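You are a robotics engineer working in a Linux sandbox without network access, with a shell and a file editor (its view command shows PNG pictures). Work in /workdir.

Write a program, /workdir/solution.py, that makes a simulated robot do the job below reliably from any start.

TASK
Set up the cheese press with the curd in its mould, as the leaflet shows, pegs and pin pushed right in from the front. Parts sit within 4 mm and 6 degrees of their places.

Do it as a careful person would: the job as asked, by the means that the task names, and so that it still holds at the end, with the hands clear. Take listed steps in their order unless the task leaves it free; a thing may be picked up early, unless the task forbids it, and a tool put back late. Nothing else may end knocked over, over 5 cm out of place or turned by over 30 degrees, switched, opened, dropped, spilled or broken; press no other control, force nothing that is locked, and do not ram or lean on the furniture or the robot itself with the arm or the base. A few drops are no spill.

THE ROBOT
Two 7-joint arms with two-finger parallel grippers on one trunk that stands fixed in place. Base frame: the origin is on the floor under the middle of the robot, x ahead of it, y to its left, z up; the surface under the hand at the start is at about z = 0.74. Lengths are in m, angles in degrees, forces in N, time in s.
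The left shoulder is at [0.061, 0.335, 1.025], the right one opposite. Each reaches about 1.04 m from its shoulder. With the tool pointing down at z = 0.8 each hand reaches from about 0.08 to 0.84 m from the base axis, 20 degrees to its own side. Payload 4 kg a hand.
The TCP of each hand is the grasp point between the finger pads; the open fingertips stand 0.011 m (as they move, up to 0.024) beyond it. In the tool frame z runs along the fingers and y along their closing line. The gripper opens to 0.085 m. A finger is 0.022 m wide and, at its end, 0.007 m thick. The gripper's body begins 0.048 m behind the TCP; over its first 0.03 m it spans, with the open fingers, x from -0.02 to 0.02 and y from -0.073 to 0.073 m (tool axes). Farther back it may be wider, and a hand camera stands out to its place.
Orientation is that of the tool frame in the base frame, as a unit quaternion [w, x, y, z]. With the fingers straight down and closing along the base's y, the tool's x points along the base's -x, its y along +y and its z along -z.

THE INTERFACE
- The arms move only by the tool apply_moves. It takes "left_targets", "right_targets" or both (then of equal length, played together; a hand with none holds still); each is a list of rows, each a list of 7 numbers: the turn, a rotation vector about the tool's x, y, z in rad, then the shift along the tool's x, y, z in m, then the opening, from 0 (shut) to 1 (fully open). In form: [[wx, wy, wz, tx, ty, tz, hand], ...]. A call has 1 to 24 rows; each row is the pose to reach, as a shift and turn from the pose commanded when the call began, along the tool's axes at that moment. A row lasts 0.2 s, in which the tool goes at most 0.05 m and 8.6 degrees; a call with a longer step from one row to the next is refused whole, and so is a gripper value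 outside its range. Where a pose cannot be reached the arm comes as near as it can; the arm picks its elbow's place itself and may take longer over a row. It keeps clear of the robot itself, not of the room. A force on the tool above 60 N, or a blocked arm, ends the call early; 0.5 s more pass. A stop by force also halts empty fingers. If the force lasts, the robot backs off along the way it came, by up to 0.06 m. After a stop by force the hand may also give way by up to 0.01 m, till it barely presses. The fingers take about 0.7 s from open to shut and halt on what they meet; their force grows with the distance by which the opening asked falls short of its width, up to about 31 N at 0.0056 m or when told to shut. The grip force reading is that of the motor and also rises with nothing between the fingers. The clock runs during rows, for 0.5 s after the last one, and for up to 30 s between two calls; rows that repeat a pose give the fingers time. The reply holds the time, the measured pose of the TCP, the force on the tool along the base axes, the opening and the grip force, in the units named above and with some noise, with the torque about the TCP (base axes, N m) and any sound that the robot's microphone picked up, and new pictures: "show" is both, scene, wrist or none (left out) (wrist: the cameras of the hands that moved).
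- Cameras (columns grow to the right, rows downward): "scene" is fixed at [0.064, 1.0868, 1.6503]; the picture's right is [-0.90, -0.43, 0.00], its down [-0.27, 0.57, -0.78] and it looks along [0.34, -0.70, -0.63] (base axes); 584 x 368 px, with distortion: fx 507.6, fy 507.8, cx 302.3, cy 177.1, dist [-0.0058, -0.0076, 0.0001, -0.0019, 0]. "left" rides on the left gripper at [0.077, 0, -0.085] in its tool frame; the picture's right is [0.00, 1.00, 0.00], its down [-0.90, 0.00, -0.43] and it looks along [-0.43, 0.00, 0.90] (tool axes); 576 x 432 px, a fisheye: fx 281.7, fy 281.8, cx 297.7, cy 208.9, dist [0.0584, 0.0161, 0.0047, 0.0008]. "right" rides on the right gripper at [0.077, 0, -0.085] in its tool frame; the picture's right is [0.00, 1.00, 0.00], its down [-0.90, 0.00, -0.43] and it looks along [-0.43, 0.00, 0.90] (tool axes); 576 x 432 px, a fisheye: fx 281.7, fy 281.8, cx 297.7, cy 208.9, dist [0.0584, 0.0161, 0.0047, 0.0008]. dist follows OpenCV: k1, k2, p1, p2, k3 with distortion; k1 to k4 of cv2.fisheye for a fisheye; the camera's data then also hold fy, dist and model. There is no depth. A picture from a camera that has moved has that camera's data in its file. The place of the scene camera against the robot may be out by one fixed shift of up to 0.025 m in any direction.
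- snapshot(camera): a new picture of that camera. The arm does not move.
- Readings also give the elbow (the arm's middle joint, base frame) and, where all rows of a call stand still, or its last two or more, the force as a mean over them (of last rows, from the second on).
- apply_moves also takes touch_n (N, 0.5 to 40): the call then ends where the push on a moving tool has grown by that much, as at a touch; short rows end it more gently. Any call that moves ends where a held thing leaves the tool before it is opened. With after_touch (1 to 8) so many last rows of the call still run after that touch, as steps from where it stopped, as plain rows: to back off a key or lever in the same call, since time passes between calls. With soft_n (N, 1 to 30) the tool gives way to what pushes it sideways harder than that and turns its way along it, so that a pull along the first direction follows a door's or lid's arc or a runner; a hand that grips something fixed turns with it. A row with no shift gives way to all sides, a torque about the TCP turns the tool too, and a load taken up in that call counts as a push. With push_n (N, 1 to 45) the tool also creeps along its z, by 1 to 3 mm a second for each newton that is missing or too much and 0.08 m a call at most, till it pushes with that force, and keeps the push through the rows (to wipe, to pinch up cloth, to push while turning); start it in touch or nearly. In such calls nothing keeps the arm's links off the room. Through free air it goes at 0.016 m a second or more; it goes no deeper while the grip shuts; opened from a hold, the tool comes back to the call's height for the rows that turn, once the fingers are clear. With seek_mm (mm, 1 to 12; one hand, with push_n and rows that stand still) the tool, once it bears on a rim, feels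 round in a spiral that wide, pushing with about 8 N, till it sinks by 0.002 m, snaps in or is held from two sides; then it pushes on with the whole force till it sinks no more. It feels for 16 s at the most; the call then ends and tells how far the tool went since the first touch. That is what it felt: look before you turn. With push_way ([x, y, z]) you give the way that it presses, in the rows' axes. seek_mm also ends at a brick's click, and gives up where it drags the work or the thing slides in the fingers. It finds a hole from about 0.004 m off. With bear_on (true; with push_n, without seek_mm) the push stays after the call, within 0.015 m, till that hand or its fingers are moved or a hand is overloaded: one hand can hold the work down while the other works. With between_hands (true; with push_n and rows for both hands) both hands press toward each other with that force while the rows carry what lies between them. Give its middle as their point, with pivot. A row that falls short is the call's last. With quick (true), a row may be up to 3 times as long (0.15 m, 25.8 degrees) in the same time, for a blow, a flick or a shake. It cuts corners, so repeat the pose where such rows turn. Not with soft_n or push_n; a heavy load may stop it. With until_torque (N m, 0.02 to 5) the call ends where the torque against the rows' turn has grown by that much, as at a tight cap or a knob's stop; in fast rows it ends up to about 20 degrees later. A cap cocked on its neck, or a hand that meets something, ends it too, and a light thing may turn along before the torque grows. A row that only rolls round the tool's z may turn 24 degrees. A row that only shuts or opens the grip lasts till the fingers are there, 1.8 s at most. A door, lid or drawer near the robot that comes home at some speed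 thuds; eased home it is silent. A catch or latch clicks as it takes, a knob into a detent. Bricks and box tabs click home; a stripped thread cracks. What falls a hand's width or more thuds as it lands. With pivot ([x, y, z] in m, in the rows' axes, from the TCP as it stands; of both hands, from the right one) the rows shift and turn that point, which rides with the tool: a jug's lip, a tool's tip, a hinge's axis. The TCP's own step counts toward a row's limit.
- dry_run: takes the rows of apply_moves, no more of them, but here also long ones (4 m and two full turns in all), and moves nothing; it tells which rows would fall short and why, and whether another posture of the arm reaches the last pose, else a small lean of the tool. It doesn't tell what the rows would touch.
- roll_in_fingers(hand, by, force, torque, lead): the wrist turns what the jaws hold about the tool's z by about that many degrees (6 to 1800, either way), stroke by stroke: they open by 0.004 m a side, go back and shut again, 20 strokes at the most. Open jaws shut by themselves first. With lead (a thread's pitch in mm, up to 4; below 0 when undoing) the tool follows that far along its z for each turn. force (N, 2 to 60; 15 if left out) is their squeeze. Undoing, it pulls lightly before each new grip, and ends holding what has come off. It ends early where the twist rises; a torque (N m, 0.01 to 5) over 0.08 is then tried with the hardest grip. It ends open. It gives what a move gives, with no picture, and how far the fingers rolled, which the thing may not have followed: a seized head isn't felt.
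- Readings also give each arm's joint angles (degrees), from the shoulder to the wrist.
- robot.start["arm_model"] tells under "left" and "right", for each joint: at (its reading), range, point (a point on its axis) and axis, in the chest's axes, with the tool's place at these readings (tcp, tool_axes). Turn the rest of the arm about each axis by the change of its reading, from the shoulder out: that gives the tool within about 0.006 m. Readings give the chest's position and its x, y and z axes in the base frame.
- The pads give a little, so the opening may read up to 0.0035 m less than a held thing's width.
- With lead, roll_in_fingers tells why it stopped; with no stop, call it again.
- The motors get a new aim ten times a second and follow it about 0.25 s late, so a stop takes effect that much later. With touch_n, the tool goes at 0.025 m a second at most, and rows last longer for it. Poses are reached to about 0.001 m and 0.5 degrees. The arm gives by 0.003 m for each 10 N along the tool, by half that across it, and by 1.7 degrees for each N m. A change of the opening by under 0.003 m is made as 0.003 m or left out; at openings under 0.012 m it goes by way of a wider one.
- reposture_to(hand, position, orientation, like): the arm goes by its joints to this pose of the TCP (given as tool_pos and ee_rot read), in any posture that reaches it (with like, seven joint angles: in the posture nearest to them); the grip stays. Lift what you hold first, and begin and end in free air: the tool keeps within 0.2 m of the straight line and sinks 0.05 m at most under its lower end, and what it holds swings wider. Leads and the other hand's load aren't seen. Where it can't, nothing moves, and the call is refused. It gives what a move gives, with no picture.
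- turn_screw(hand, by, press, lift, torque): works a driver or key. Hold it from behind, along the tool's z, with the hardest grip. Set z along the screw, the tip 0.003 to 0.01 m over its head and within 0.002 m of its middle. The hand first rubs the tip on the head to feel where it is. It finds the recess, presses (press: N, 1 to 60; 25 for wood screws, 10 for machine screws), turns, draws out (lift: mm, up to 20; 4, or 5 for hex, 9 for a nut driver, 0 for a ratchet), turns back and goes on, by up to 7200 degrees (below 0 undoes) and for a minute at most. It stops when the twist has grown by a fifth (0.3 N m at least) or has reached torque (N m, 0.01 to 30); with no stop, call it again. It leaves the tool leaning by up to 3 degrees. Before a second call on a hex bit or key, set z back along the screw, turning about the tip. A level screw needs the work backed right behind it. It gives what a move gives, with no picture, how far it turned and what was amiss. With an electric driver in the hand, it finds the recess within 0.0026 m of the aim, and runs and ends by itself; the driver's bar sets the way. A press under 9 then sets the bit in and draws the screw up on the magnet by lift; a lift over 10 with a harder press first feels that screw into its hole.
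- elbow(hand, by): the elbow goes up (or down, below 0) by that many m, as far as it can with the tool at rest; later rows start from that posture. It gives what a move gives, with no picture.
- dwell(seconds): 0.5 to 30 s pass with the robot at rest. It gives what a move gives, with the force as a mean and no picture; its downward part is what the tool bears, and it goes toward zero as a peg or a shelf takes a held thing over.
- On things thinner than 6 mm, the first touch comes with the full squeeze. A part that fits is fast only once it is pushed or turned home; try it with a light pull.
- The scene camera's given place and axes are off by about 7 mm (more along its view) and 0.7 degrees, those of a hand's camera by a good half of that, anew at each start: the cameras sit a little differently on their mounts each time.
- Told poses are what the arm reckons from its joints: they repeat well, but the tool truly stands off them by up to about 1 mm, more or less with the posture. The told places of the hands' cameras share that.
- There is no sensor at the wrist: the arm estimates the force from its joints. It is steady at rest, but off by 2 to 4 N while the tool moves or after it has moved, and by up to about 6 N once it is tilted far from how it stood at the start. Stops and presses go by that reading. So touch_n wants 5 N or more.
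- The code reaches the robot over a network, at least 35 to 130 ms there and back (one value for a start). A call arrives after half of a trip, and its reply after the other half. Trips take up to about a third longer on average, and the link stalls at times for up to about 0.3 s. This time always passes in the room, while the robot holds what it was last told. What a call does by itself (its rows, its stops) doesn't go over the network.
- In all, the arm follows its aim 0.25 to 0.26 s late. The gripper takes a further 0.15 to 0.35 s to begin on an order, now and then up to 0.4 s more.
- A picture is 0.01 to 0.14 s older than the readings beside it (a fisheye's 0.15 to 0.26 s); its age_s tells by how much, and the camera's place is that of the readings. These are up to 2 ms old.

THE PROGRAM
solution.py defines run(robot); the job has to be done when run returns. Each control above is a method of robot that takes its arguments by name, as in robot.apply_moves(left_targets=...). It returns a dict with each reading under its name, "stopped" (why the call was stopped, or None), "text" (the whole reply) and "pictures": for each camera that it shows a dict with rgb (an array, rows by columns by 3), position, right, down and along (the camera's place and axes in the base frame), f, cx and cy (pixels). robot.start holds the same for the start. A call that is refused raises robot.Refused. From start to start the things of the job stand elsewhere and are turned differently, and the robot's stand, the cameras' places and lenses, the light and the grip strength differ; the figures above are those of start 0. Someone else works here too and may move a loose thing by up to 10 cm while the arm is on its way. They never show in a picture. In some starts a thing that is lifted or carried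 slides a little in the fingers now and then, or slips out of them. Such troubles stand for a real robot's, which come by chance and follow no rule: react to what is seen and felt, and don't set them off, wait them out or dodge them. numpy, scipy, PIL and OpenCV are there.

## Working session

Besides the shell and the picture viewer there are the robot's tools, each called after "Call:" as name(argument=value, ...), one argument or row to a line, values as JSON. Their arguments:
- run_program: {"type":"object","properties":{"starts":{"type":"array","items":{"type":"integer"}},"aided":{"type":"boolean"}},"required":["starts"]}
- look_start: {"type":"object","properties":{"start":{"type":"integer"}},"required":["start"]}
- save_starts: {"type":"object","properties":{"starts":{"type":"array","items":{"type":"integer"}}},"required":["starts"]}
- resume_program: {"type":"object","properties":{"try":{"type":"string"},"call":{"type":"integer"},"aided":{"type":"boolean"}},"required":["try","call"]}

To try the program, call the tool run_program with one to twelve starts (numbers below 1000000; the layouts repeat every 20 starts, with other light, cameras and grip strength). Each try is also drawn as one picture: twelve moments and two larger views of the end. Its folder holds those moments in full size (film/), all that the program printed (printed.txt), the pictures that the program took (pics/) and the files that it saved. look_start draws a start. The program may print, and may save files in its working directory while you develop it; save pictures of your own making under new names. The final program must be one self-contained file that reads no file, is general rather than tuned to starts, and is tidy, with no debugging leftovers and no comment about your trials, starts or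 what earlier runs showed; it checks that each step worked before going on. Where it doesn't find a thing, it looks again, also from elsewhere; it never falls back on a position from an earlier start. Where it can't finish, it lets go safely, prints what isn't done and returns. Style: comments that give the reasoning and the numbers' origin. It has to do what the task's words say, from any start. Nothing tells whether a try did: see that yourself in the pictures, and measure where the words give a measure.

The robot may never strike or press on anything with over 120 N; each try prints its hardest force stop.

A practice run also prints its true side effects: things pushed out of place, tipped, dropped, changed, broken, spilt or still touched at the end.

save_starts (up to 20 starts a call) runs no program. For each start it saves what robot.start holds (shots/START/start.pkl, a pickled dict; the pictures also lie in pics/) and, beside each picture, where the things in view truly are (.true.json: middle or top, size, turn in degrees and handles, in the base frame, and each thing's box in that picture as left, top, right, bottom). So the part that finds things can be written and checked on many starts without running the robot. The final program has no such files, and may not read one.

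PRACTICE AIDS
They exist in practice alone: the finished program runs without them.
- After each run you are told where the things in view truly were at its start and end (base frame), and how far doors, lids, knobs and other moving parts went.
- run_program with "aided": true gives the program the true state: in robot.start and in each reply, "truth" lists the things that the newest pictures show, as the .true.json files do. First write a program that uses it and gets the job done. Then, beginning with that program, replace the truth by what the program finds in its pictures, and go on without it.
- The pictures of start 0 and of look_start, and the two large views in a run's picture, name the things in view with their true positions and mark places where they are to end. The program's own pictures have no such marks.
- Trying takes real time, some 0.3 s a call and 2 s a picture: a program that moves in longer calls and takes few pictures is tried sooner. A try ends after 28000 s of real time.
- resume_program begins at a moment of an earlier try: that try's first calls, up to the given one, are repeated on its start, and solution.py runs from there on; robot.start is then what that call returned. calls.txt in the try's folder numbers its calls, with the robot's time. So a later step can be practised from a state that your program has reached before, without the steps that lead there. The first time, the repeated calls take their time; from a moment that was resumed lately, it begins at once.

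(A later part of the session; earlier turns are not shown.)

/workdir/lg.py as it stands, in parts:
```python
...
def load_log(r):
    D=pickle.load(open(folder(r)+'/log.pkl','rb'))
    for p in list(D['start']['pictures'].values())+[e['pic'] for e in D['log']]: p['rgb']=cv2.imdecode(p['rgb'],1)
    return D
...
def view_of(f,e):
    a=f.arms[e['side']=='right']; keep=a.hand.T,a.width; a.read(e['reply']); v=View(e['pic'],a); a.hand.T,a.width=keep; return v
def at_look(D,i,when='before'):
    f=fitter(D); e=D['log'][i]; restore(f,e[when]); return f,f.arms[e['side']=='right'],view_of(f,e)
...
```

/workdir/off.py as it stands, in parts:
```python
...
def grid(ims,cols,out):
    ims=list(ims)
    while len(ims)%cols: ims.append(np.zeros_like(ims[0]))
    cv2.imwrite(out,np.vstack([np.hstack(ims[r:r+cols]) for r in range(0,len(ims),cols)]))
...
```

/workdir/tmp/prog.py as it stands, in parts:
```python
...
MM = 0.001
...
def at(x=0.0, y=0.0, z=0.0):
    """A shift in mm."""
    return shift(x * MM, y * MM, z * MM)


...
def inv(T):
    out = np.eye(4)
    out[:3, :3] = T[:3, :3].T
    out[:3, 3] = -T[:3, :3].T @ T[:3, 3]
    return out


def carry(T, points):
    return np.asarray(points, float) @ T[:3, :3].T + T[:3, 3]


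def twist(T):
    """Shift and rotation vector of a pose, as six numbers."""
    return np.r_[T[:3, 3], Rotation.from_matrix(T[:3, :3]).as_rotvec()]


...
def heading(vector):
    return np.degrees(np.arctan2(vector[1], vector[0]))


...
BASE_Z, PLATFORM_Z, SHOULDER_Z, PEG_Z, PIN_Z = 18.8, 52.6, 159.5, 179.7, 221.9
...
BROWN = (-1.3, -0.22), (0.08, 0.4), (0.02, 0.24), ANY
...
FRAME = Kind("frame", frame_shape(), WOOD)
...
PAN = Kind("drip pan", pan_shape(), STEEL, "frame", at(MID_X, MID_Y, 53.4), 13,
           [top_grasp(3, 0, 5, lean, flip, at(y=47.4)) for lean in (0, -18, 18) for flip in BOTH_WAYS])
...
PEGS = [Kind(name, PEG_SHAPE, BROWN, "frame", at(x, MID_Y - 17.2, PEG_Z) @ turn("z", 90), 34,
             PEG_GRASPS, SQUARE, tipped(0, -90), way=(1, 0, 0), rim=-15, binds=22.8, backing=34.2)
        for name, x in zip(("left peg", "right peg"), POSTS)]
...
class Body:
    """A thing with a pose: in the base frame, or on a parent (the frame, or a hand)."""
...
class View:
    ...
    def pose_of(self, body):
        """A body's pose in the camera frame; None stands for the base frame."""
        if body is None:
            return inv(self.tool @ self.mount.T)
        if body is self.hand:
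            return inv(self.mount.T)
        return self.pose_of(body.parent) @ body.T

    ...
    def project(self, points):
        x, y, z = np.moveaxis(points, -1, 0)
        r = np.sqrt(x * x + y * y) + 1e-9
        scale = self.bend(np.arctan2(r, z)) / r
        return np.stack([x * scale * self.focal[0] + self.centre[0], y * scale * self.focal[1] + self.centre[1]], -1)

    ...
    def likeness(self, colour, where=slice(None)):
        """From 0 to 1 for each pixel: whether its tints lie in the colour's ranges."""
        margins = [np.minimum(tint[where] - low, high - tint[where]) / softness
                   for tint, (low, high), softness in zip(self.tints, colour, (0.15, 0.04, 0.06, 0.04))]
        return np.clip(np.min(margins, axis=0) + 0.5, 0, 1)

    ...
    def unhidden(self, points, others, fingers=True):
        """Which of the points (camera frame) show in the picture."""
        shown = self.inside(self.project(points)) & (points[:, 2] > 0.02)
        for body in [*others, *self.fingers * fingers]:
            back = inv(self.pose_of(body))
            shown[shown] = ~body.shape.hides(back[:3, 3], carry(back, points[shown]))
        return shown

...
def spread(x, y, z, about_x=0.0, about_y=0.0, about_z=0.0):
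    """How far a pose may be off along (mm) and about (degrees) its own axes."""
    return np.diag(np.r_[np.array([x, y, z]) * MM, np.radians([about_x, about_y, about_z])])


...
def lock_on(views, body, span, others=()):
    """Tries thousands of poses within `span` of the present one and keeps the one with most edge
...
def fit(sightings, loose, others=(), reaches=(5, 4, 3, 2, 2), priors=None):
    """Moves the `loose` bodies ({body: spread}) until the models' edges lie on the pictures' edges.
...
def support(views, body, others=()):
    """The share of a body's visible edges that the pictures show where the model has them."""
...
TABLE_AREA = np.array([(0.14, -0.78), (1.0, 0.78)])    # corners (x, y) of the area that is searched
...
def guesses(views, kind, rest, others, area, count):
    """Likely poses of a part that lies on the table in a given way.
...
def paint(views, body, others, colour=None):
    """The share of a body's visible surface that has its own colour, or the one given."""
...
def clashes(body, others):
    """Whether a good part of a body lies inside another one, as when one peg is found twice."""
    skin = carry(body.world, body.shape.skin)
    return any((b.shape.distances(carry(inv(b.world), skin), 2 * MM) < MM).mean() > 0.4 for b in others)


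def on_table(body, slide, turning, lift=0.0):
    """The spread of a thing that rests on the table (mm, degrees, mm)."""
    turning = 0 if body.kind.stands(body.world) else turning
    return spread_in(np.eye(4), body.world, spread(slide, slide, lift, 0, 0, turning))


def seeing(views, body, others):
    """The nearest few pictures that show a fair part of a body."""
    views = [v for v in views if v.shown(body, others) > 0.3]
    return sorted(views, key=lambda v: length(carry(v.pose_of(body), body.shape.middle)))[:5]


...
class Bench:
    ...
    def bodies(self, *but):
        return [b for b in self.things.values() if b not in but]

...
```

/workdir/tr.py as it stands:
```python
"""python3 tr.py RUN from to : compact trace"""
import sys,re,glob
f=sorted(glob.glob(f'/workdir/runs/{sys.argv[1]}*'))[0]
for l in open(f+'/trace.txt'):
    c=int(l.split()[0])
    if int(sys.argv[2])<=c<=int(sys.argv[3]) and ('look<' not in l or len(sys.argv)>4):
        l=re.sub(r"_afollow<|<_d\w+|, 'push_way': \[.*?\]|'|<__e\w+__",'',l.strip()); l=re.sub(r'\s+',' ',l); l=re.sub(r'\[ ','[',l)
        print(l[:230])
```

```bash
cd /workdir; export OMP_NUM_THREADS=1 OPENBLAS_NUM_THREADS=1 PYTHONPATH=$PYTHONPATH:/workdir:/workdir/tmp; python3 lg.py 049_start68 | sed -n 3,5p; python3 tr.py 049_start68 55 135
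```

```text
whey cup: 8r@37:hover 9r@40:take 10r@44:take 11r@47:sight 12r@49:sight 13r@52:sight 14r@55:confirm 
drip pan: 15l@61:hover 16l@64:take 17l@68:take 18l@72:sight 19l@75:sight 20l@78:confirm 21l@83:hover 22l@86:take 23l@90:take 24l@94:sight 25l@96:sight 26l@98:sight 27l@101:sight 28l@104:confirm 
mould: 29l@108:hover 30l@111:take 31l@115:take 32l@119:sight 33l@121:sight 34l@124:sight 35l@127:sight 36l@130:sight 37l@133:confirm 38l@136:look_at 39l@140:look_at 40r@146:hover 41r@149:take 42r@154:take 43r@156:sight 44r@158:sight 45r@161:sight 46r@164:confirm 47l@169:look_at 48l@173:look_at 49r@179:hover 50r@182:take 51r@187:take 52r@189:sight 53r@191:sight 54r@194:sight 55r@197:confirm 
57 t=134 r travel<park<take 21 [116.1 585.1 -280.2] pos [356.4 -519.4 1121.6] F [-1.3, 2.7, 0.5] w 60.3 g 0.1
58 t=136 l set_fingers<take 2 [0. 0. 0.] pos [360.4 520.6 1119. ] F [-1.7, -1.7, 0.5] w 18.9 g 0.0
60 t=139 l travel<hover<take 13 [-57.2 125.8 304.1] pos [302.4 393.7 815.8] F [-0.9, -1.3, -0.7] w 18.9 g 0.0
62 t=141 l move<take 1 [-0.1 -1.1 -0. ] pos [302.8 394.7 815.7] F [-0.6, -1.5, -0.4] w 18.9 g 0.0
63 t=144 l move<take 12 [13.9 0. 42.8] {touch_n: 7.0} pos [303.1 394.6 770.3] F [-0.6, -1.8, 0.1] w 18.9 g 0.1
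65 t=146 l move<take 1 [-0.8 -0.2 -0.3] pos [302.7 395.1 770.3] F [-0.1, -1.7, -0.3] w 18.9 g 0.1
66 t=148 l set_fingers<grip<take 2 [0. 0. 0.] pos [302.8 395. 770.3] F [-0.4, -1.6, 0.0] w 2.7 g 21.8
67 t=150 l move<withdraw<take 8 [-13.9 0. -42.9] pos [302.4 394.8 815.9] F [-1.5, -0.7, -1.6] w 2.7 g 22.5
70 t=157 l travel<bring<put 22 [295.2 43.3 -140.8] pos [601.9 264. 858.1] F [-1.4, -0.1, -2.2] w 2.7 g 21.8
71 t=158 l travel<bring<put 2 [15.9 0.4 47.4] pos [601.5 263.7 808.7] F [-0.2, -1.8, -1.2] w 2.7 g 21.4
73 t=160 l move<line_up<slide_in 1 [3.3 -0.7 11.6] pos [602.5 264.3 796.1] F [-0.3, -0.9, -1.3] w 3.3 g 21.4
74 t=163 l move<slide_in 14 [8.6 0.1 25.6] {touch_n: 7.0} pos [603.4 263.9 770.7] F [0.0, -1.5, 0.8] w 2.7 g 21.2
76 t=166 l set_fingers<put<advance 2 [0. 0. 0.] pos [603.6 264. 770.3] F [1.5, -0.7, 1.5] w 12.0 g 0.2
77 t=168 l move<withdraw<put 7 [-12.2 -0.2 -36.5] pos [603.4 263.9 808.4] F [-0.4, -1.2, -0.9] w 12.0 g 0.0
79 t=171 l set_fingers<take 2 [0. 0. 0.] pos [603.2 264. 808. ] F [-0.2, -1.3, -0.9] w 18.9 g 0.0
81 t=176 l travel<hover<take 22 [-6.5 -2.3 -2.5] pos [608.1 267.1 812.7] F [0.4, -0.8, -1.3] w 18.9 g 0.1
82 t=178 l travel<hover<take 9 [2. -0.9 -1.4] pos [610. 268.6 813.7] F [-1.3, -0.5, -1.1] w 18.9 g 0.1
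84 t=181 l move<take 1 [0. -0.4 -0.2] pos [609. 268.8 815.3] F [-0.8, -0.8, -0.6] w 18.9 g 0.0
85 t=184 l move<take 12 [0. 0. 45.] {touch_n: 7.0} pos [608.5 268.9 768.9] F [-0.1, -2.1, -0.3] w 18.9 g 0.1
87 t=186 l move<take 1 [0.2 0.6 0.6] pos [609.9 268.8 768.4] F [-0.4, -1.4, -1.1] w 18.9 g 0.1
88 t=187 l set_fingers<grip<take 2 [0. 0. 0.] pos [609.8 268.8 768.4] F [-0.5, -1.5, -0.7] w 2.7 g 21.3
89 t=189 l move<withdraw<take 8 [0. 0. -44.9] pos [609.7 269.1 813.8] F [0.4, -1.1, -1.1] w 2.7 g 21.8
92 t=196 l travel<bring<put 22 [-145. 14.5 -224.2] pos [549.7 136.9 1039. ] F [-0.6, -1.5, -2.2] w 2.7 g 21.0
93 t=200 l travel<bring<put 16 [17.2 86.9 191.4] pos [512.9 56.7 846.9] F [-0.1, -2.0, -0.3] w 3.3 g 21.2
95 t=203 l travel<bring<put 5 [1.7 -0.7 -12.8] pos [513.4 55.1 860.2] F [-0.8, -1.5, -2.9] w 3.3 g 21.1
97 t=205 l move<line_up<slide_in 1 [0.6 -0.4 12.5] pos [514.1 54.7 847.8] F [-1.8, -1.3, -1.5] w 3.3 g 21.6
99 t=207 l move<line_up<slide_in 1 [0.3 0.2 0.2] pos [513.7 53.9 847.4] F [-1.3, -0.7, -1.7] w 3.3 g 21.8
100 t=209 l move<slide_in 7 [0.2 -0.2 14. ] {touch_n: 7.0} pos [513.9 54.2 833.4] F [-0.4, -0.5, -0.7] w 3.3 g 21.7
102 t=212 l set_fingers<put<advance 2 [0. 0. 0.] pos [513.9 54.1 833.4] F [-0.6, -0.6, -0.3] w 12.0 g 0.0
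103 t=213 l move<withdraw<put 5 [-0.3 0.3 -26.2] pos [513.5 54.6 859.7] F [-0.7, -1.6, -1.5] w 12.0 g 0.1
105 t=217 l set_fingers<take 2 [0. 0. 0.] pos [513.2 54.7 859.5] F [-0.7, -1.4, -1.6] w 84.9 g 0.1
107 t=222 l travel<hover<take 21 [-381.4 42.1 35.2] pos [500.7 438. 830.5] F [-1.0, -2.1, -0.5] w 84.9 g 0.1
109 t=224 l move<take 1 [-0.8 -0.4 1. ] pos [500.5 439. 829.5] F [-0.8, -1.6, -1.0] w 84.9 g 0.0
110 t=227 l move<take 12 [0. 0. 45.] {touch_n: 7.0} pos [500.8 439.2 784.6] F [-0.5, -1.6, -0.5] w 84.9 g 0.0
112 t=229 l move<take 1 [0.4 0.1 0.3] pos [500.6 438.4 783.7] F [-0.5, -1.1, -0.9] w 84.9 g 0.2
113 t=231 l set_fingers<grip<take 2 [0. 0. 0.] pos [500.6 438.6 785. ] F [-0.9, -1.3, 0.8] w 75.3 g 19.8
114 t=233 l move<withdraw<take 8 [0. 0. -45.] pos [500.5 439. 829.7] F [-1.4, -1.4, -0.4] w 75.3 g 20.1
117 t=240 l travel<bring<put 22 [379.3 34.4 -225.3] pos [465.7 60. 1055.4] F [-0.9, -1.2, -2.3] w 75.3 g 20.1
118 t=242 l travel<bring<put 7 [-0.9 -0.3 179.2] pos [465.5 59.5 876. ] F [-1.4, -1.4, -0.2] w 75.3 g 20.2
120 t=245 l move<line_up<slide_in 1 [0.7 -0. 12.4] pos [465.7 58.3 862.7] F [-0.9, -0.4, -2.4] w 75.3 g 20.2
122 t=248 l move<line_up<slide_in 1 [0. -0.5 -0.5] pos [466.2 58.5 863.2] F [-1.3, -1.3, -2.1] w 75.3 g 20.0
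123 t=251 l move<slide_in 11 [0.1 0. 21. ] {touch_n: 7.0} pos [466.1 58.4 847.1] F [-0.3, -2.7, 0.0] w 75.3 g 19.9 stopped in row 11 (left hand): the force on the tool changed by as much as was asked; the commanded pose now lies o
125 t=253 l move<withdraw<line_up 3 [-0. -0. -15.9] pos [465.6 58.8 862.7] F [0.2, -1.5, -0.5] w 75.3 g 19.8
126 t=254 l move<line_up<slide_in 1 [-0.6 0.1 0. ] pos [465.7 58.8 862.5] F [0.4, -1.6, -0.7] w 75.3 g 20.6
128 t=256 l move<line_up<slide_in 1 [-1.4 0.1 -0.4] pos [464.9 60. 863.2] F [1.0, -1.6, -1.4] w 75.3 g 20.3
129 t=259 l move<slide_in 11 [0.1 0. 21. ] {touch_n: 7.0} pos [464.8 59.8 846.8] F [-1.6, -0.8, -0.3] w 75.3 g 20.3 stopped in row 11 (left hand): the force on the tool changed by as much as was asked; the commanded pose now lies 
131 t=262 l set_fingers<put<advance 2 [0. 0. 0.] pos [464.8 59.7 846.8] F [-1.2, -1.3, -0.7] w 85.2 g 0.0
132 t=264 l move<withdraw<put 5 [-0.2 0. -28.5] pos [464.4 60.5 874.9] F [-1.5, -2.3, -1.4] w 85.2 g 0.0
135 t=269 l travel<look_at<confirm 14 [-5. -19.5 -71.3] pos [476.2 77.3 946.3] F [-0.9, -1.7, -1.9] w 85.2 g 0.0
```

```bash
cd /workdir; export OMP_NUM_THREADS=1 OPENBLAS_NUM_THREADS=1 PYTHONPATH=$PYTHONPATH:/workdir:/workdir/tmp; python3 lg.py 049_start68 24 27 28 -s 2 -c 130,60,470,340; cp tmp/a.png tmp/a1.png;  python3 lg.py 049_start68 24 27 28 -s 2 -c 130,60,470,340 -r; python3 -c "
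import cv2,numpy as np
cv2.imwrite('tmp/a.png',np.vstack([cv2.imread('tmp/a1.png'),cv2.imread('tmp/a.png')]))"
```

```text
(no output)
```

View /workdir/tmp/a.png

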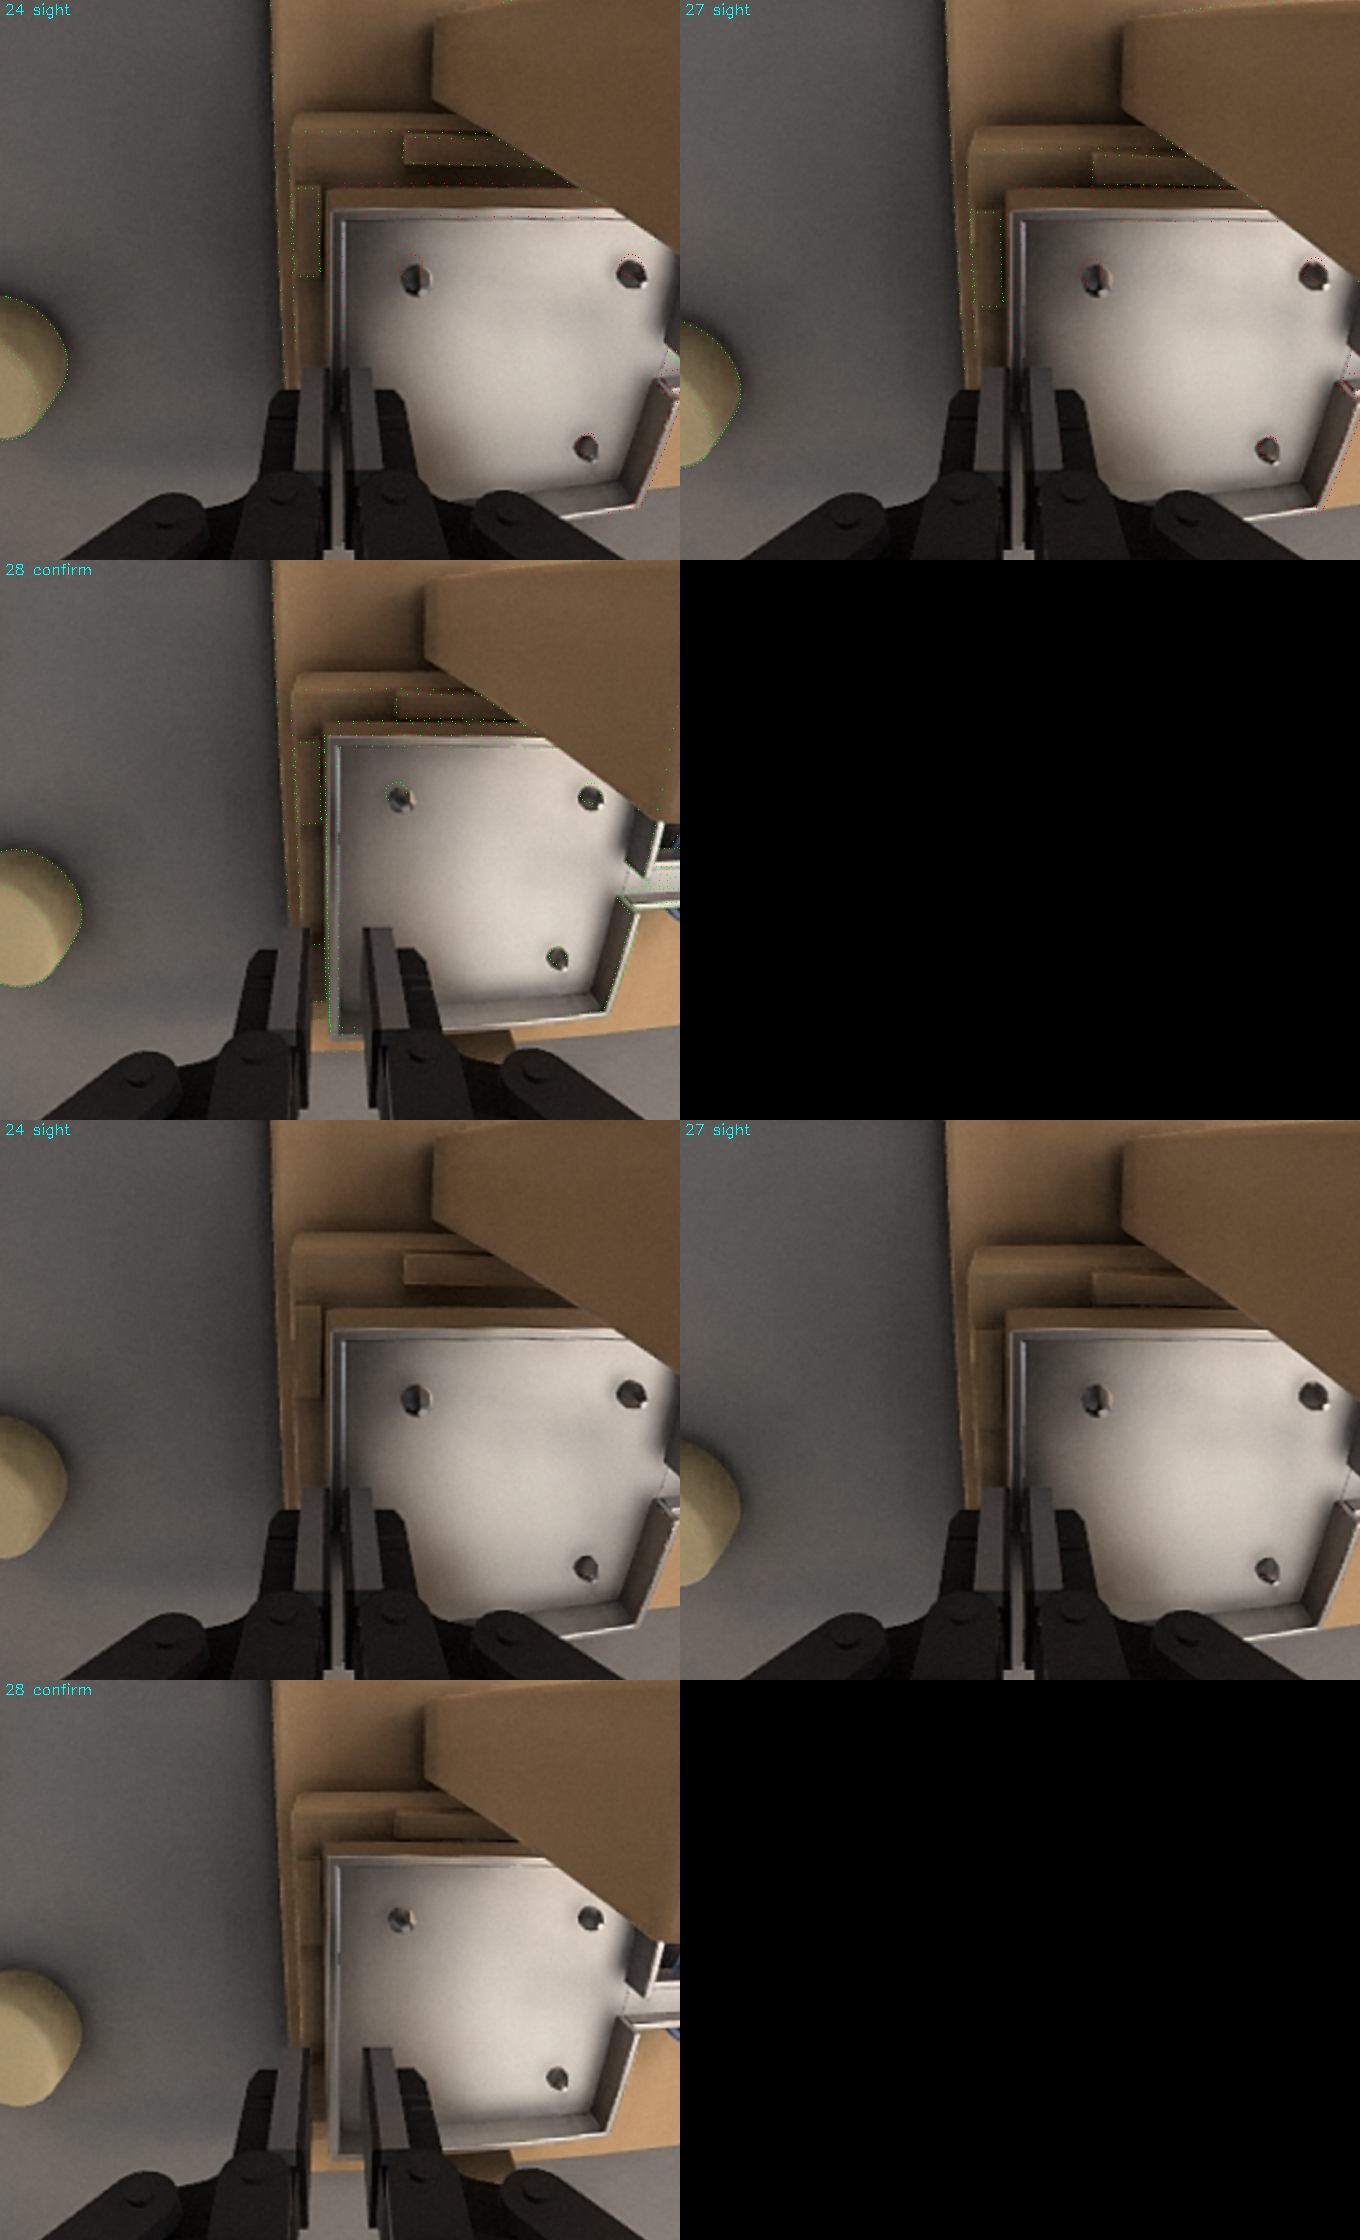

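```bash
cd /workdir; export OMP_NUM_THREADS=1 OPENBLAS_NUM_THREADS=1 PYTHONPATH=$PYTHONPATH:/workdir:/workdir/tmp; cat off.py | head -30; ls tmp/prog.py prog.py 2>&1; cat > tmp/t20.py <<'EOF'
from lg import *
np.set_printoptions(precision=1,suppress=True,linewidth=200)
D=load_log('049_start68')
def six(T): return twist(T)*[1e3,1e3,1e3,57.3,57.3,57.3]
for i in (23,24,25,26,27):
    f,a,v=at_look(D,i,'after'); b=a.held; o=f.bodies(b); T0=b.T
    s0=support([v],b,o)
    lock_on([v],b,spread(5,0.3,5,1,2,1),o); fit([(v,b)],{b:spread(3,0.3,3,1,2,1)},o)
    print(i,'held',round(s0,2),six(inv(T0)@b.T),round(support([v],b,o),2), 'vs grasp', six(a.grasp.T@b.T))
for i in (28,32,33,34,37,38,39):
    f,a,v=at_look(D,i,'after'); b=f.things[PAN]; o=f.bodies(b); T0=b.T
    s0=support([v],b,o)
    lock_on([v],b,spread(5,5,5,5,5,3),o); fit([(v,b)],{b:spread(3,3,3,3,3,3)},o)
    print(i,six(inv(PAN.seat)@T0),round(s0,2),six(inv(PAN.seat)@b.T),round(support([v],b,o),2))
EOF
python3 tmp/t20.py
```

```text
"""offline access to saved views"""
import pickle,glob,re,types,sys,time
import numpy as np, cv2
np.set_printoptions(precision=4,suppress=True,linewidth=200)
def source():
    return ''.join(open(f).read() for f in sorted(glob.glob('/workdir/src/*.py')))
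open('/workdir/tmp/prog.py','w').write(source()); sys.path.insert(0,'/workdir/tmp')
import prog as P
def survey_file(n):
    return sorted(glob.glob(f'/workdir/runs/0*_start{n}/survey.pkl'))[-1]
def load(n):
    L=pickle.load(open(survey_file(n) if isinstance(n,int) else n,'rb'))
    robot=types.SimpleNamespace(start=L[0][2])
    arms={s:P.Arm(robot,s) for s in P.HANDS}; views=[]; truth={}
    for s,p,r in L:
        arms[s].read(r); views.append(P.View(p,arms[s]))
        for t in r.get('truth',[]): truth[(t['name'],tuple(t['centre']))]=t
    return arms,views,list(truth.values())
def grid(ims,cols,out):
    ims=list(ims)
    while len(ims)%cols: ims.append(np.zeros_like(ims[0]))
    cv2.imwrite(out,np.vstack([np.hstack(ims[r:r+cols]) for r in range(0,len(ims),cols)]))
def overlay(view,bodies,others=(),scale=2,cols=None):
    im=cv2.resize(view.rgb[:,:,::-1],None,fx=scale,fy=scale,interpolation=cv2.INTER_CUBIC)
    for k,b in enumerate(bodies):
        _,uv,_=view.edges_of(b,others)
        for p in (uv+0.5)*scale-0.5: cv2.circle(im,(int(round(p[0])),int(round(p[1]))),0 if scale<3 else 1,cols[k] if cols else (0,255,0),-1)
    return im
NAMES={'cheese press frame':'frame','whey cup':'whey cup','drip pan':'drip pan','cheese mould':'mould','mould liner':'liner','curd round':'curd','mould follower':'follower','guide bar':'guide bar','locking peg':'left peg','plunger':'plunger','press lever':'lever','pivot pin':'pivot pin','large press weight':'large weight','small press weight':'small weight','curd saucer':'saucer','leaflet':'leaflet'}
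KINDS={k.name:k for k in [P.FRAME,P.SAUCER,P.LEAFLET]+P.STEPS}
ls: cannot access 'prog.py': No such file or directory
tmp/prog.py
23 held 0.56 [-0.4 -0.3 -0.8  0.4  0.2 -0.3] 0.58 vs grasp [-0.6 -0.3 -0.4  0.6  0.1 -0.4]
24 held 0.52 [-0.5  0.4  0.7  0.8 -0.3  0.2] 0.62 vs grasp [ -0.8   0.4 -11.4   1.2  -1.    0.6]
25 held 0.56 [-0.4  0.2  0.1  0.3 -0.5  0.2] 0.58 vs grasp [ -0.8   0.2 -12.    0.9  -1.4   0.6]
26 held 0.54 [-0.4  0.3  0.7  0.8 -0.2  0.2] 0.62 vs grasp [ -0.8   0.4 -11.5   1.4  -0.9   0.6]
27 held 0.57 [ 0.   0.2  0.1  0.2 -0.3  0. ] 0.6 vs grasp [ -0.5   0.4 -10.1   0.7  -1.3   0.6]
28 [ 0.1  0.5  0.4  0.3 -0.4 -0.3] 0.64 [ 0.3  1.   1.   0.8 -0.7 -0.5] 0.63
32 [ 0.5  0.   0.4  0.3 -0.4 -0.5] 0.56 [-0.  -0.5  0.9 -0.4  3.2 -0.9] 0.65
33 [ 0.  -0.   0.3  0.3 -0.3 -0.7] 0.55 [-0.5  0.4  1.7  1.   2.  -1.1] 0.63
34 [ 0.  -0.2  0.3  0.3 -0.3 -0.9] 0.55 [-0.1  1.   2.2  2.4  0.7 -1. ] 0.66
37 [ 0.1 -0.2  0.   0.3 -0.2 -1. ] 0.64 [-0.1  0.   1.4  0.   2.7 -0.7] 0.6
38 [ 0.1 -0.2  0.   0.3 -0.2 -1. ] 0.65 [-0.4 -0.7 -1.4 -1.7  2.4 -0.6] 0.69
39 [ 0.3  0.   0.1  0.2 -0.2 -0.7] 0.63 [ 0.6  1.3  2.6  2.8 -0.6 -0.5] 0.81
```

```bash
cd /workdir; export OMP_NUM_THREADS=1 OPENBLAS_NUM_THREADS=1 PYTHONPATH=$PYTHONPATH:/workdir:/workdir/tmp; python3 lg.py 049_start68 | grep plunger;  python3 lg.py 049_start66 | grep -E "plunger|left peg"; python3 lg.py 049_start68 111 112 113 -s 2.5 -c 180,90,420,350; cp tmp/a.png tmp/a1.png;  python3 lg.py 049_start66 182 183 184 -s 2.5 -c 180,90,420,350; python3 -c "
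import cv2,numpy as np
cv2.imwrite('tmp/a.png',np.vstack([cv2.imread('tmp/a1.png'),cv2.imread('tmp/a.png')]))"
```

```text
plunger: 102l@417:hover 103l@420:take 104l@424:take 105l@428:sight 106l@431:sight 107l@434:confirm 108l@438:hover 109l@441:take 110l@445:take 111l@449:sight 112l@451:sight 113l@454:sight 114l@457:sight 115l@460:sight 116l@463:sight 117l@467:sight 118l@470:sight 119l@473:sight 120l@476:sight 121l@479:sight 122l@481:set_down 123l@485:sight 124l@488:sight 125l@491:confirm 126l@494:hover 127l@497:take 128l@501:take 129l@505:sight 130l@507:sight 131l@511:sight 132l@514:confirm 
left peg: 58l@212:hover 59l@215:take 60l@219:take 61l@222:set_down 62l@225:look_at 63l@228:look_at 64l@231:look_at 65l@234:look_at 66r@239:look_round 67r@242:look_round 68r@245:look_round 69r@248:look_round 70l@253:look_round 71l@256:look_round 72l@259:look_round 73l@262:look_round 74r@268:look_round 75r@271:look_round 76r@274:look_round 77r@277:look_round 78l@283:look_round 79l@286:look_round 80l@289:look_round 81l@292:look_round 82l@297:look_at 83l@300:look_at 84l@303:look_at 85l@306:look_at 86r@311:look_at 87r@315:look_round 88r@318:look_round 89r@321:look_round 90r@324:look_round 91l@329:look_round 92l@332:look_round 93l@335:look_round 94l@338:look_round 95r@344:look_round 96r@347:look_round 97r@350:look_round 98r@353:look_round 99l@359:look_round 100l@362:look_round 101l@365:look_round 102l@368:look_round 103l@373:look_at 104l@376:look_at 105l@379:look_at 106l@382:look_at 107r@387:look_round 108r@390:look_round 109r@393:look_round 110r@396:look_round 111l@401:look_round 112l@404:look_round 113l@407:look_round 114l@410:look_round 115r@416:look_round 116r@419:look_round 117r@422:look_round 118r@425:look_round 119l@431:look_round 120l@434:look_round 121l@437:look_round 122l@440:look_round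 123l@445:look_at 124l@448:look_at 125r@453:look_at 126l@459:look_at 127l@462:look_at 128r@467:look_round 129r@470:look_round 130r@473:look_round 131r@476:look_round 132l@481:look_round 133l@484:look_round 134l@487:look_round 135l@490:look_round 136l@494:look_at 137l@497:look_at 138l@501:hover 139l@504:take 140l@508:take 141l@512:sight 142l@522:sight 143l@532:push_in 144l@544:push_in 145l@550:confirm 
plunger: 162l@642:hover 163l@645:take 164l@649:take 165l@653:sight 166l@656:sight 167l@659:confirm 168r@666:hover 169r@669:take 170r@673:take 171r@676:set_down 172r@680:look_at 173r@683:look_at 174l@689:look_at 175l@692:look_at 176l@695:look_at 177l@698:look_at 178r@703:look_at 179r@706:look_at 180r@710:hover 181r@713:take 182r@717:take 183r@721:sight 184r@723:sight 185r@726:sight 186r@729:sight 187r@732:sight 188r@735:sight 189r@738:sight 190r@741:sight 191r@744:sight 192r@747:sight 193r@750:sight 194r@752:set_down 195r@756:sight 196r@759:sight 197r@762:confirm 198r@770:hover 199r@773:take 200r@777:take 201r@781:sight 202r@783:sight 203r@787:sight 204r@790:confirm 
```

View /workdir/tmp/a.png

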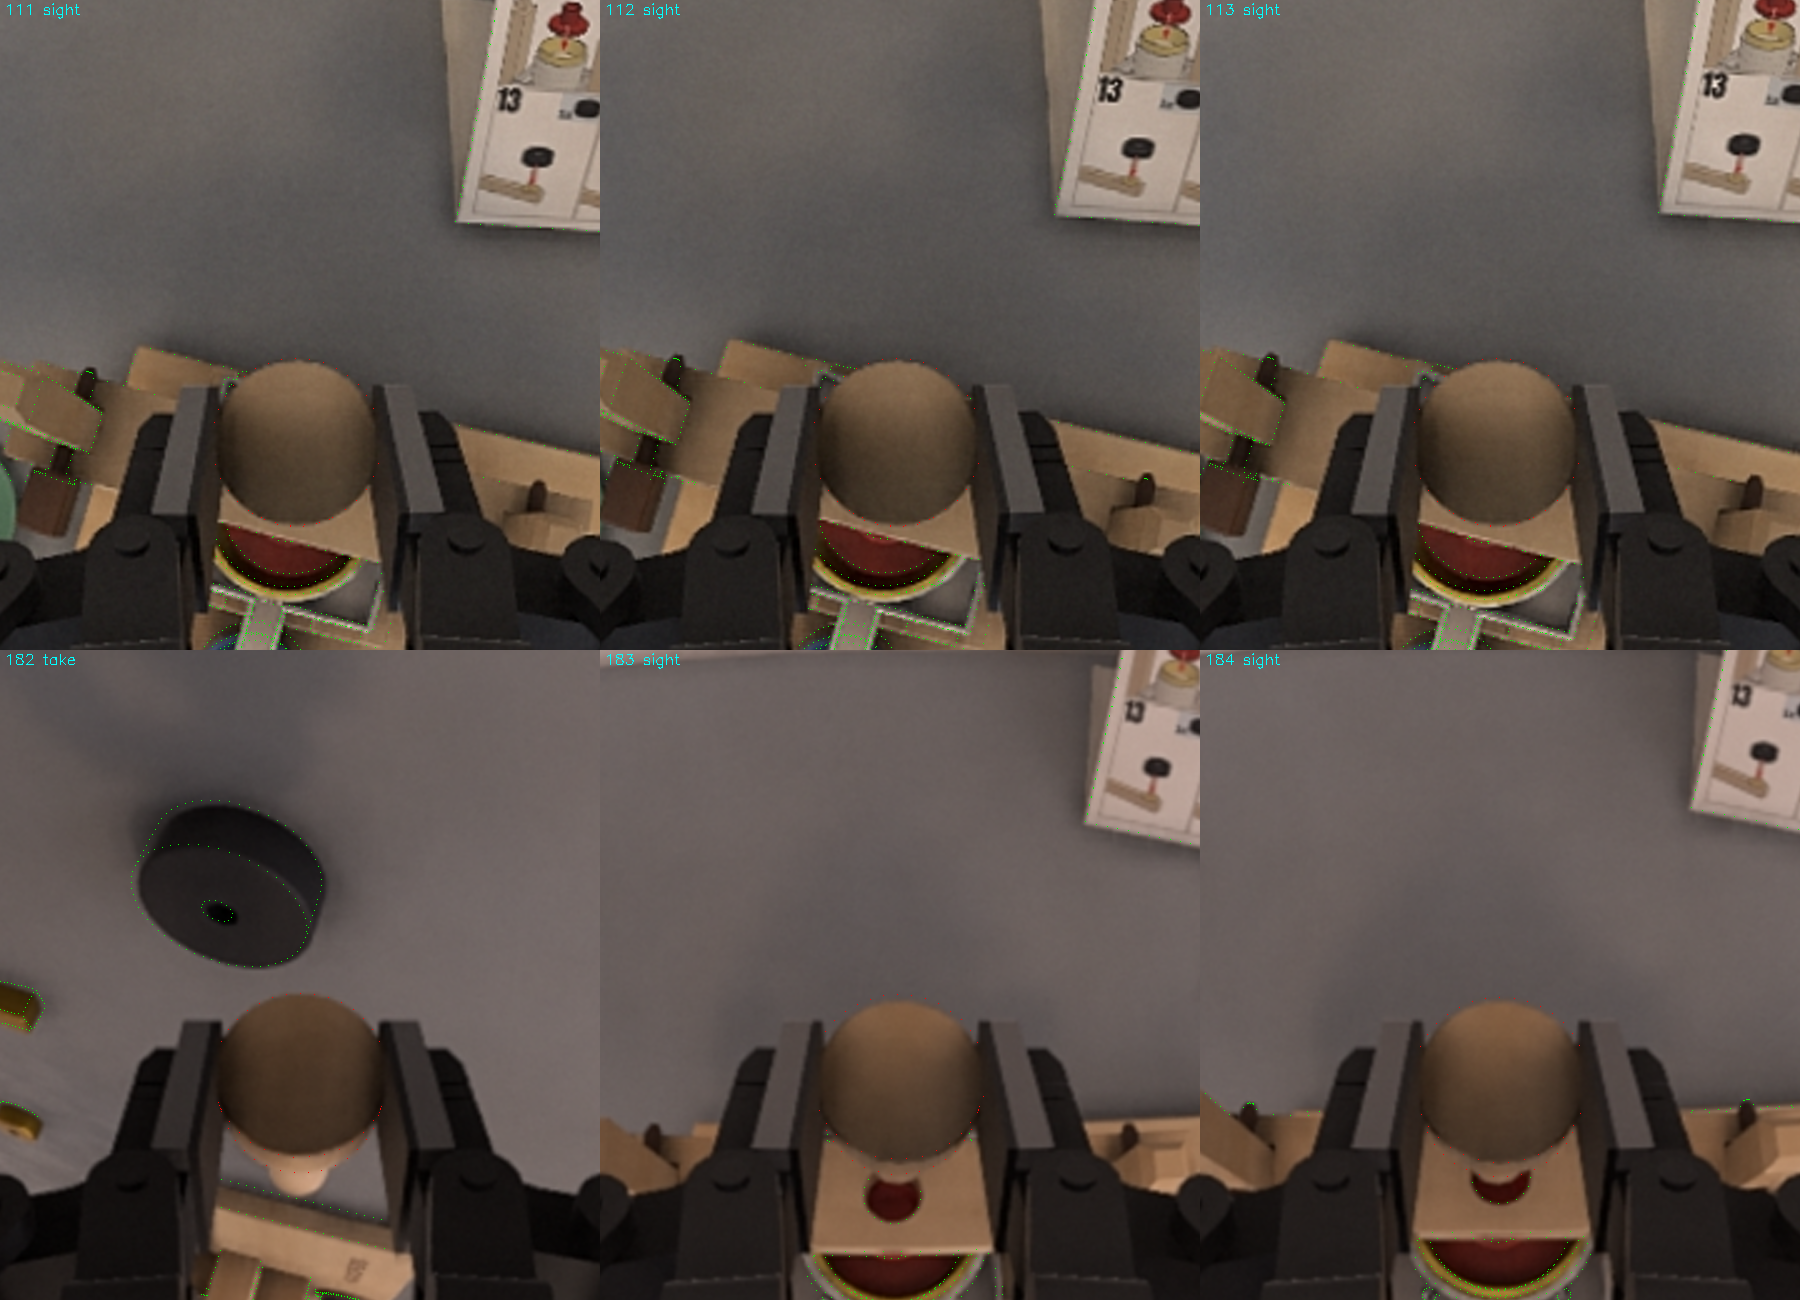

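```bash
cd /workdir; export OMP_NUM_THREADS=1 OPENBLAS_NUM_THREADS=1 PYTHONPATH=$PYTHONPATH:/workdir:/workdir/tmp; python3 lg.py 049_start66 62 63 64 65 136 137 -r
```

```text
(no output)
```

View /workdir/tmp/a.png

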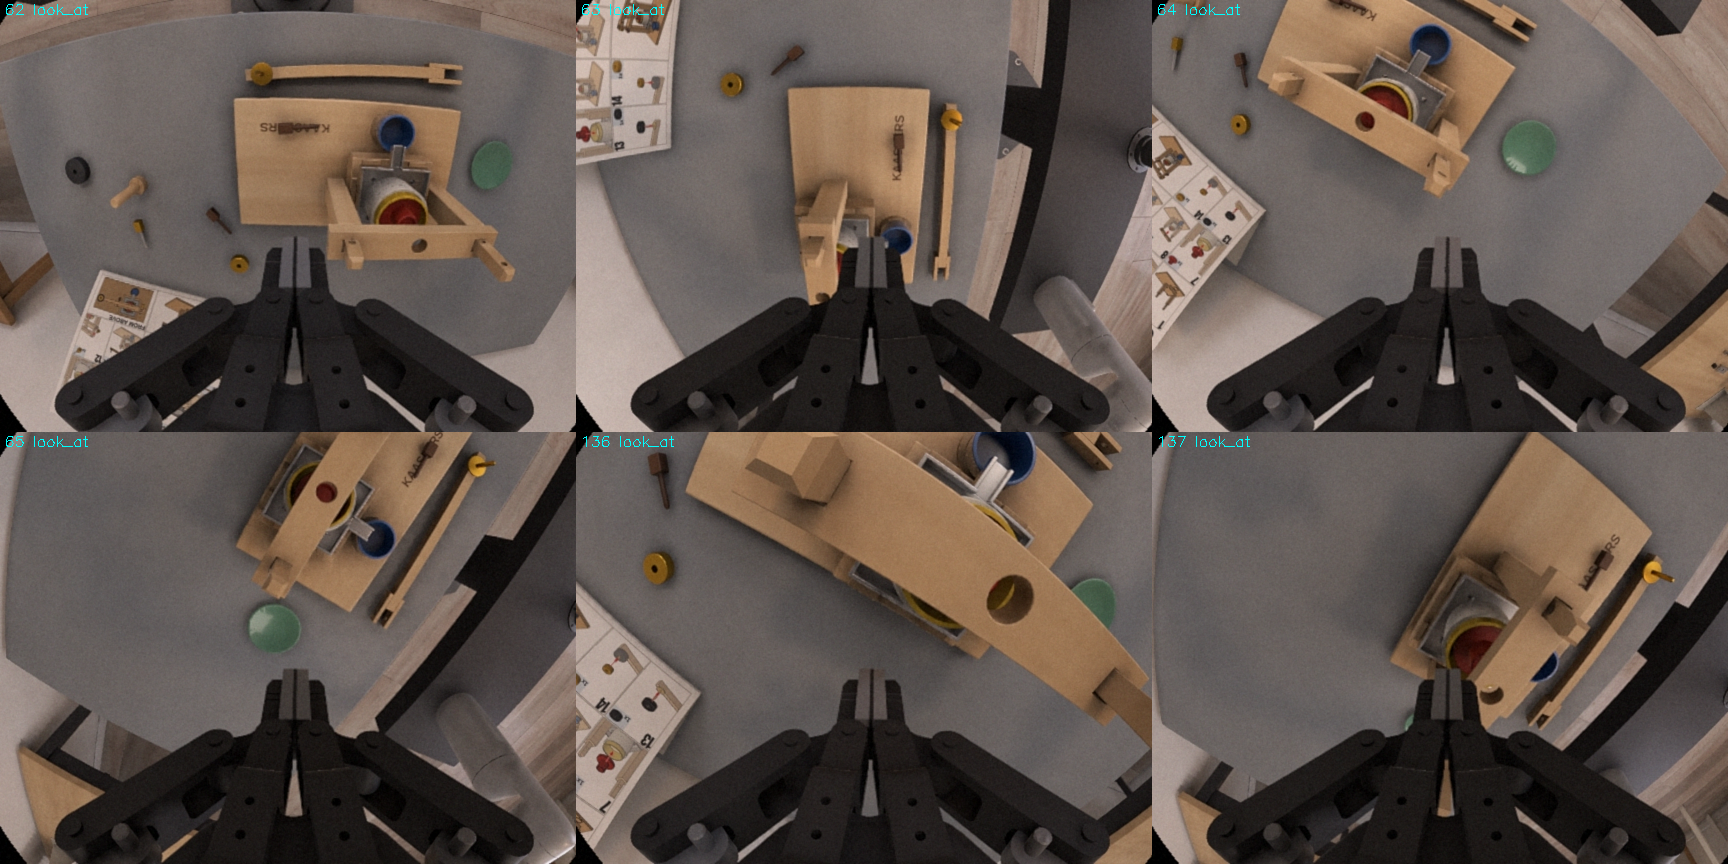

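```bash
cd /workdir; export OMP_NUM_THREADS=1 OPENBLAS_NUM_THREADS=1 PYTHONPATH=$PYTHONPATH:/workdir:/workdir/tmp; cat > tmp/t21.py <<'EOF'
from lg import *
np.set_printoptions(precision=1,suppress=True,linewidth=200)
D=load_log('049_start66')
f,a,v=at_look(D,63,'after'); kind=PEGS[0]; frame=f.things[FRAME]
for idx in ((62,63),(62,63,64,65)):
    views=[view_of(f,D['log'][i]) for i in idx]
    others=f.bodies(frame); size=kind.shape.radius/MM
    rest=at(z=BASE_Z)@kind.rests[0]
    print(idx)
    for T in guesses(views,kind,rest,others,TABLE_AREA,6):
        body=Body(kind.shape,T,None,kind); seen=seeing(views,body,others)
        lock_on(seen, body, on_table(body, 7 + size / 12, min(25, 1200 / size)), others)
        fit([(v, body) for v in seen], {body: on_table(body, 3, 3, 0.5)}, others, (4, 3, 2, 2))
        print(carry(T,kind.shape.middle)*1e3,round(heading(T[:3,0])),carry(body.T,kind.shape.middle)*1e3,round(heading(body.T[:3,0])),round(support(seen,body,others),2),round(paint(seen,body,others),2),clashes(body,others))
ims=[]
for v in views[:3]:
    ims.append(cv2.cvtColor((v.likeness(BROWN)*255).astype(np.uint8),cv2.COLOR_GRAY2BGR))
grid(ims,3,'tmp/a.png')
EOF
python3 tmp/t21.py
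```

```text
(62, 63)
[ 784.  -658.   765.7] 130 [ 796.4 -648.3  765.7] 113 0.17 0.51 False
[ 796.  -678.   765.7] 130 [ 809.1 -667.7  765.7] 111 0.21 0.52 False
[ 840.  -752.   765.7] 120 [ 854.5 -743.6  765.7] 94 0.15 0.6 False
[ 552.  -616.   765.7] -40 [ 552.  -616.   765.7] -40 0.0 0.0 False
[ 814.  -704.   765.7] -60 [ 816.9 -714.1  765.7] -72 0.28 0.81 False
[ 826.  -724.   765.7] -70 [ 825.2 -728.1  765.7] -70 0.28 0.79 False
(62, 63, 64, 65)
[ 784.  -658.   765.7] 130 [ 796.4 -648.3  765.7] 113 0.17 0.51 False
[ 796.  -678.   765.7] 130 [ 809.1 -667.7  765.7] 111 0.21 0.52 False
[ 840.  -752.   765.7] 120 [ 854.5 -743.6  765.7] 94 0.15 0.6 False
[ 552.  -616.   765.7] -40 [ 552.  -616.   765.7] -40 0.0 0.0 False
[ 814.  -704.   765.7] -60 [ 816.9 -714.1  765.7] -72 0.28 0.81 False
[ 826.  -724.   765.7] -70 [ 825.2 -728.1  765.7] -70 0.28 0.79 False
```

View /workdir/tmp/a.png

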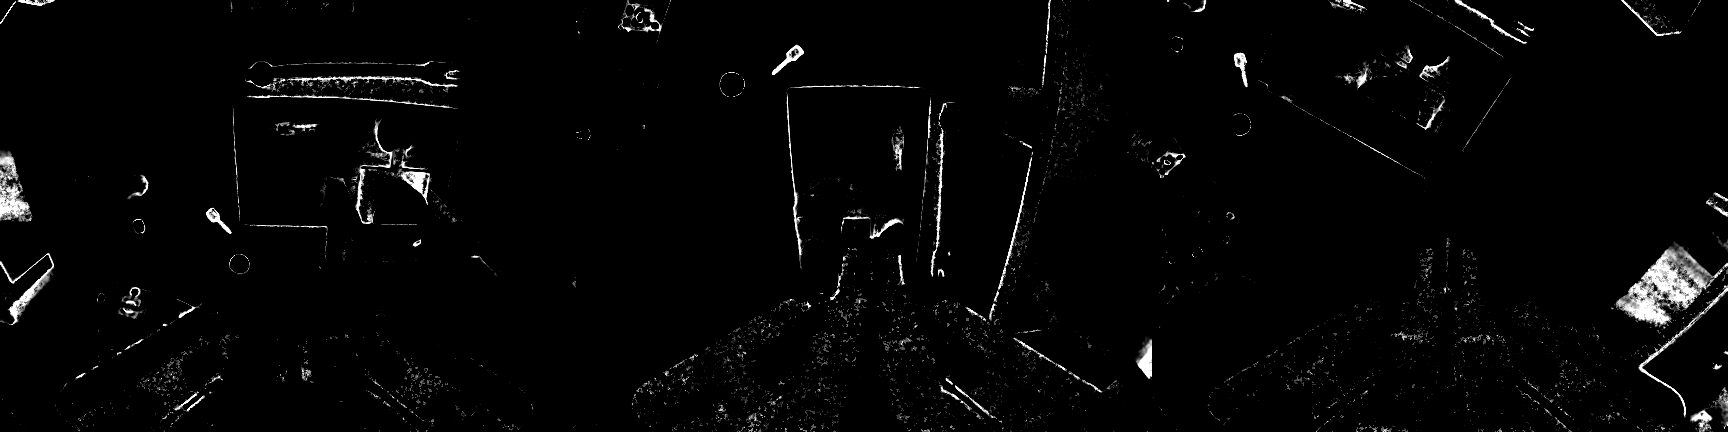

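```bash
cd /workdir; export OMP_NUM_THREADS=1 OPENBLAS_NUM_THREADS=1 PYTHONPATH=$PYTHONPATH:/workdir:/workdir/tmp; cat > tmp/t22.py <<'EOF'
from lg import *
np.set_printoptions(precision=2,suppress=True,linewidth=200)
D=load_log('049_start66')
f,a,v=at_look(D,138,'after'); frame=f.things[FRAME]
def tints(view,body,others):
    points=carry(view.pose_of(body),body.shape.skin)
    u,w=view.project(points[view.unhidden(points,[body,*others])]).round().astype(int).T
    if len(u)<10: return ''
    return ' '.join(str(np.percentile(t[w,u],[20,50,80])) for t in view.tints[:3])
for i in (62,63,65,137,138,139):
    view=view_of(f,D['log'][i])
    print(i,'base',tints(view,f.things[PEGS[0]],[]),'| table',tints(view,f.things[PEGS[1]],f.bodies()))
    print('   frame',tints(view,frame,f.bodies()))
EOF
python3 tmp/t22.py
```

```text
62 base [-0.68 -0.47 -0.21] [0.22 0.26 0.31] [0.23 0.26 0.29] | table [-0.84 -0.69 -0.5 ] [0.05 0.13 0.26] [0.03 0.07 0.16]
   frame [-0.17  0.04  0.16] [0.16 0.19 0.22] [0.23 0.26 0.29]
63 base [-0.65 -0.53 -0.16] [0.21 0.26 0.29] [0.23 0.25 0.29] | table [-0.79 -0.63 -0.47] [0.05 0.11 0.2 ] [0.01 0.06 0.12]
   frame [-0.17  0.09  0.23] [0.15 0.18 0.2 ] [0.22 0.26 0.28]
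65 base [-0.96 -0.66 -0.12] [0.2  0.27 0.32] [0.21 0.25 0.28] | table 
   frame [-0.33  0.04  0.22] [0.16 0.19 0.21] [0.21 0.25 0.28]
137 base [-1.   -0.5  -0.03] [0.18 0.23 0.32] [0.19 0.23 0.28] | table 
   frame [-0.44 -0.1   0.19] [0.15 0.18 0.2 ] [0.21 0.25 0.27]
138 base [-0.77 -0.53 -0.19] [0.21 0.24 0.32] [0.22 0.24 0.28] | table 
   frame [-0.23  0.06  0.17] [0.16 0.18 0.2 ] [0.22 0.25 0.27]
139 base [-1.15 -0.7  -0.38] [0.19 0.22 0.26] [0.18 0.23 0.26] | table 
   frame [-0.23  0.04  0.11] [0.16 0.17 0.19] [0.22 0.24 0.26]
```

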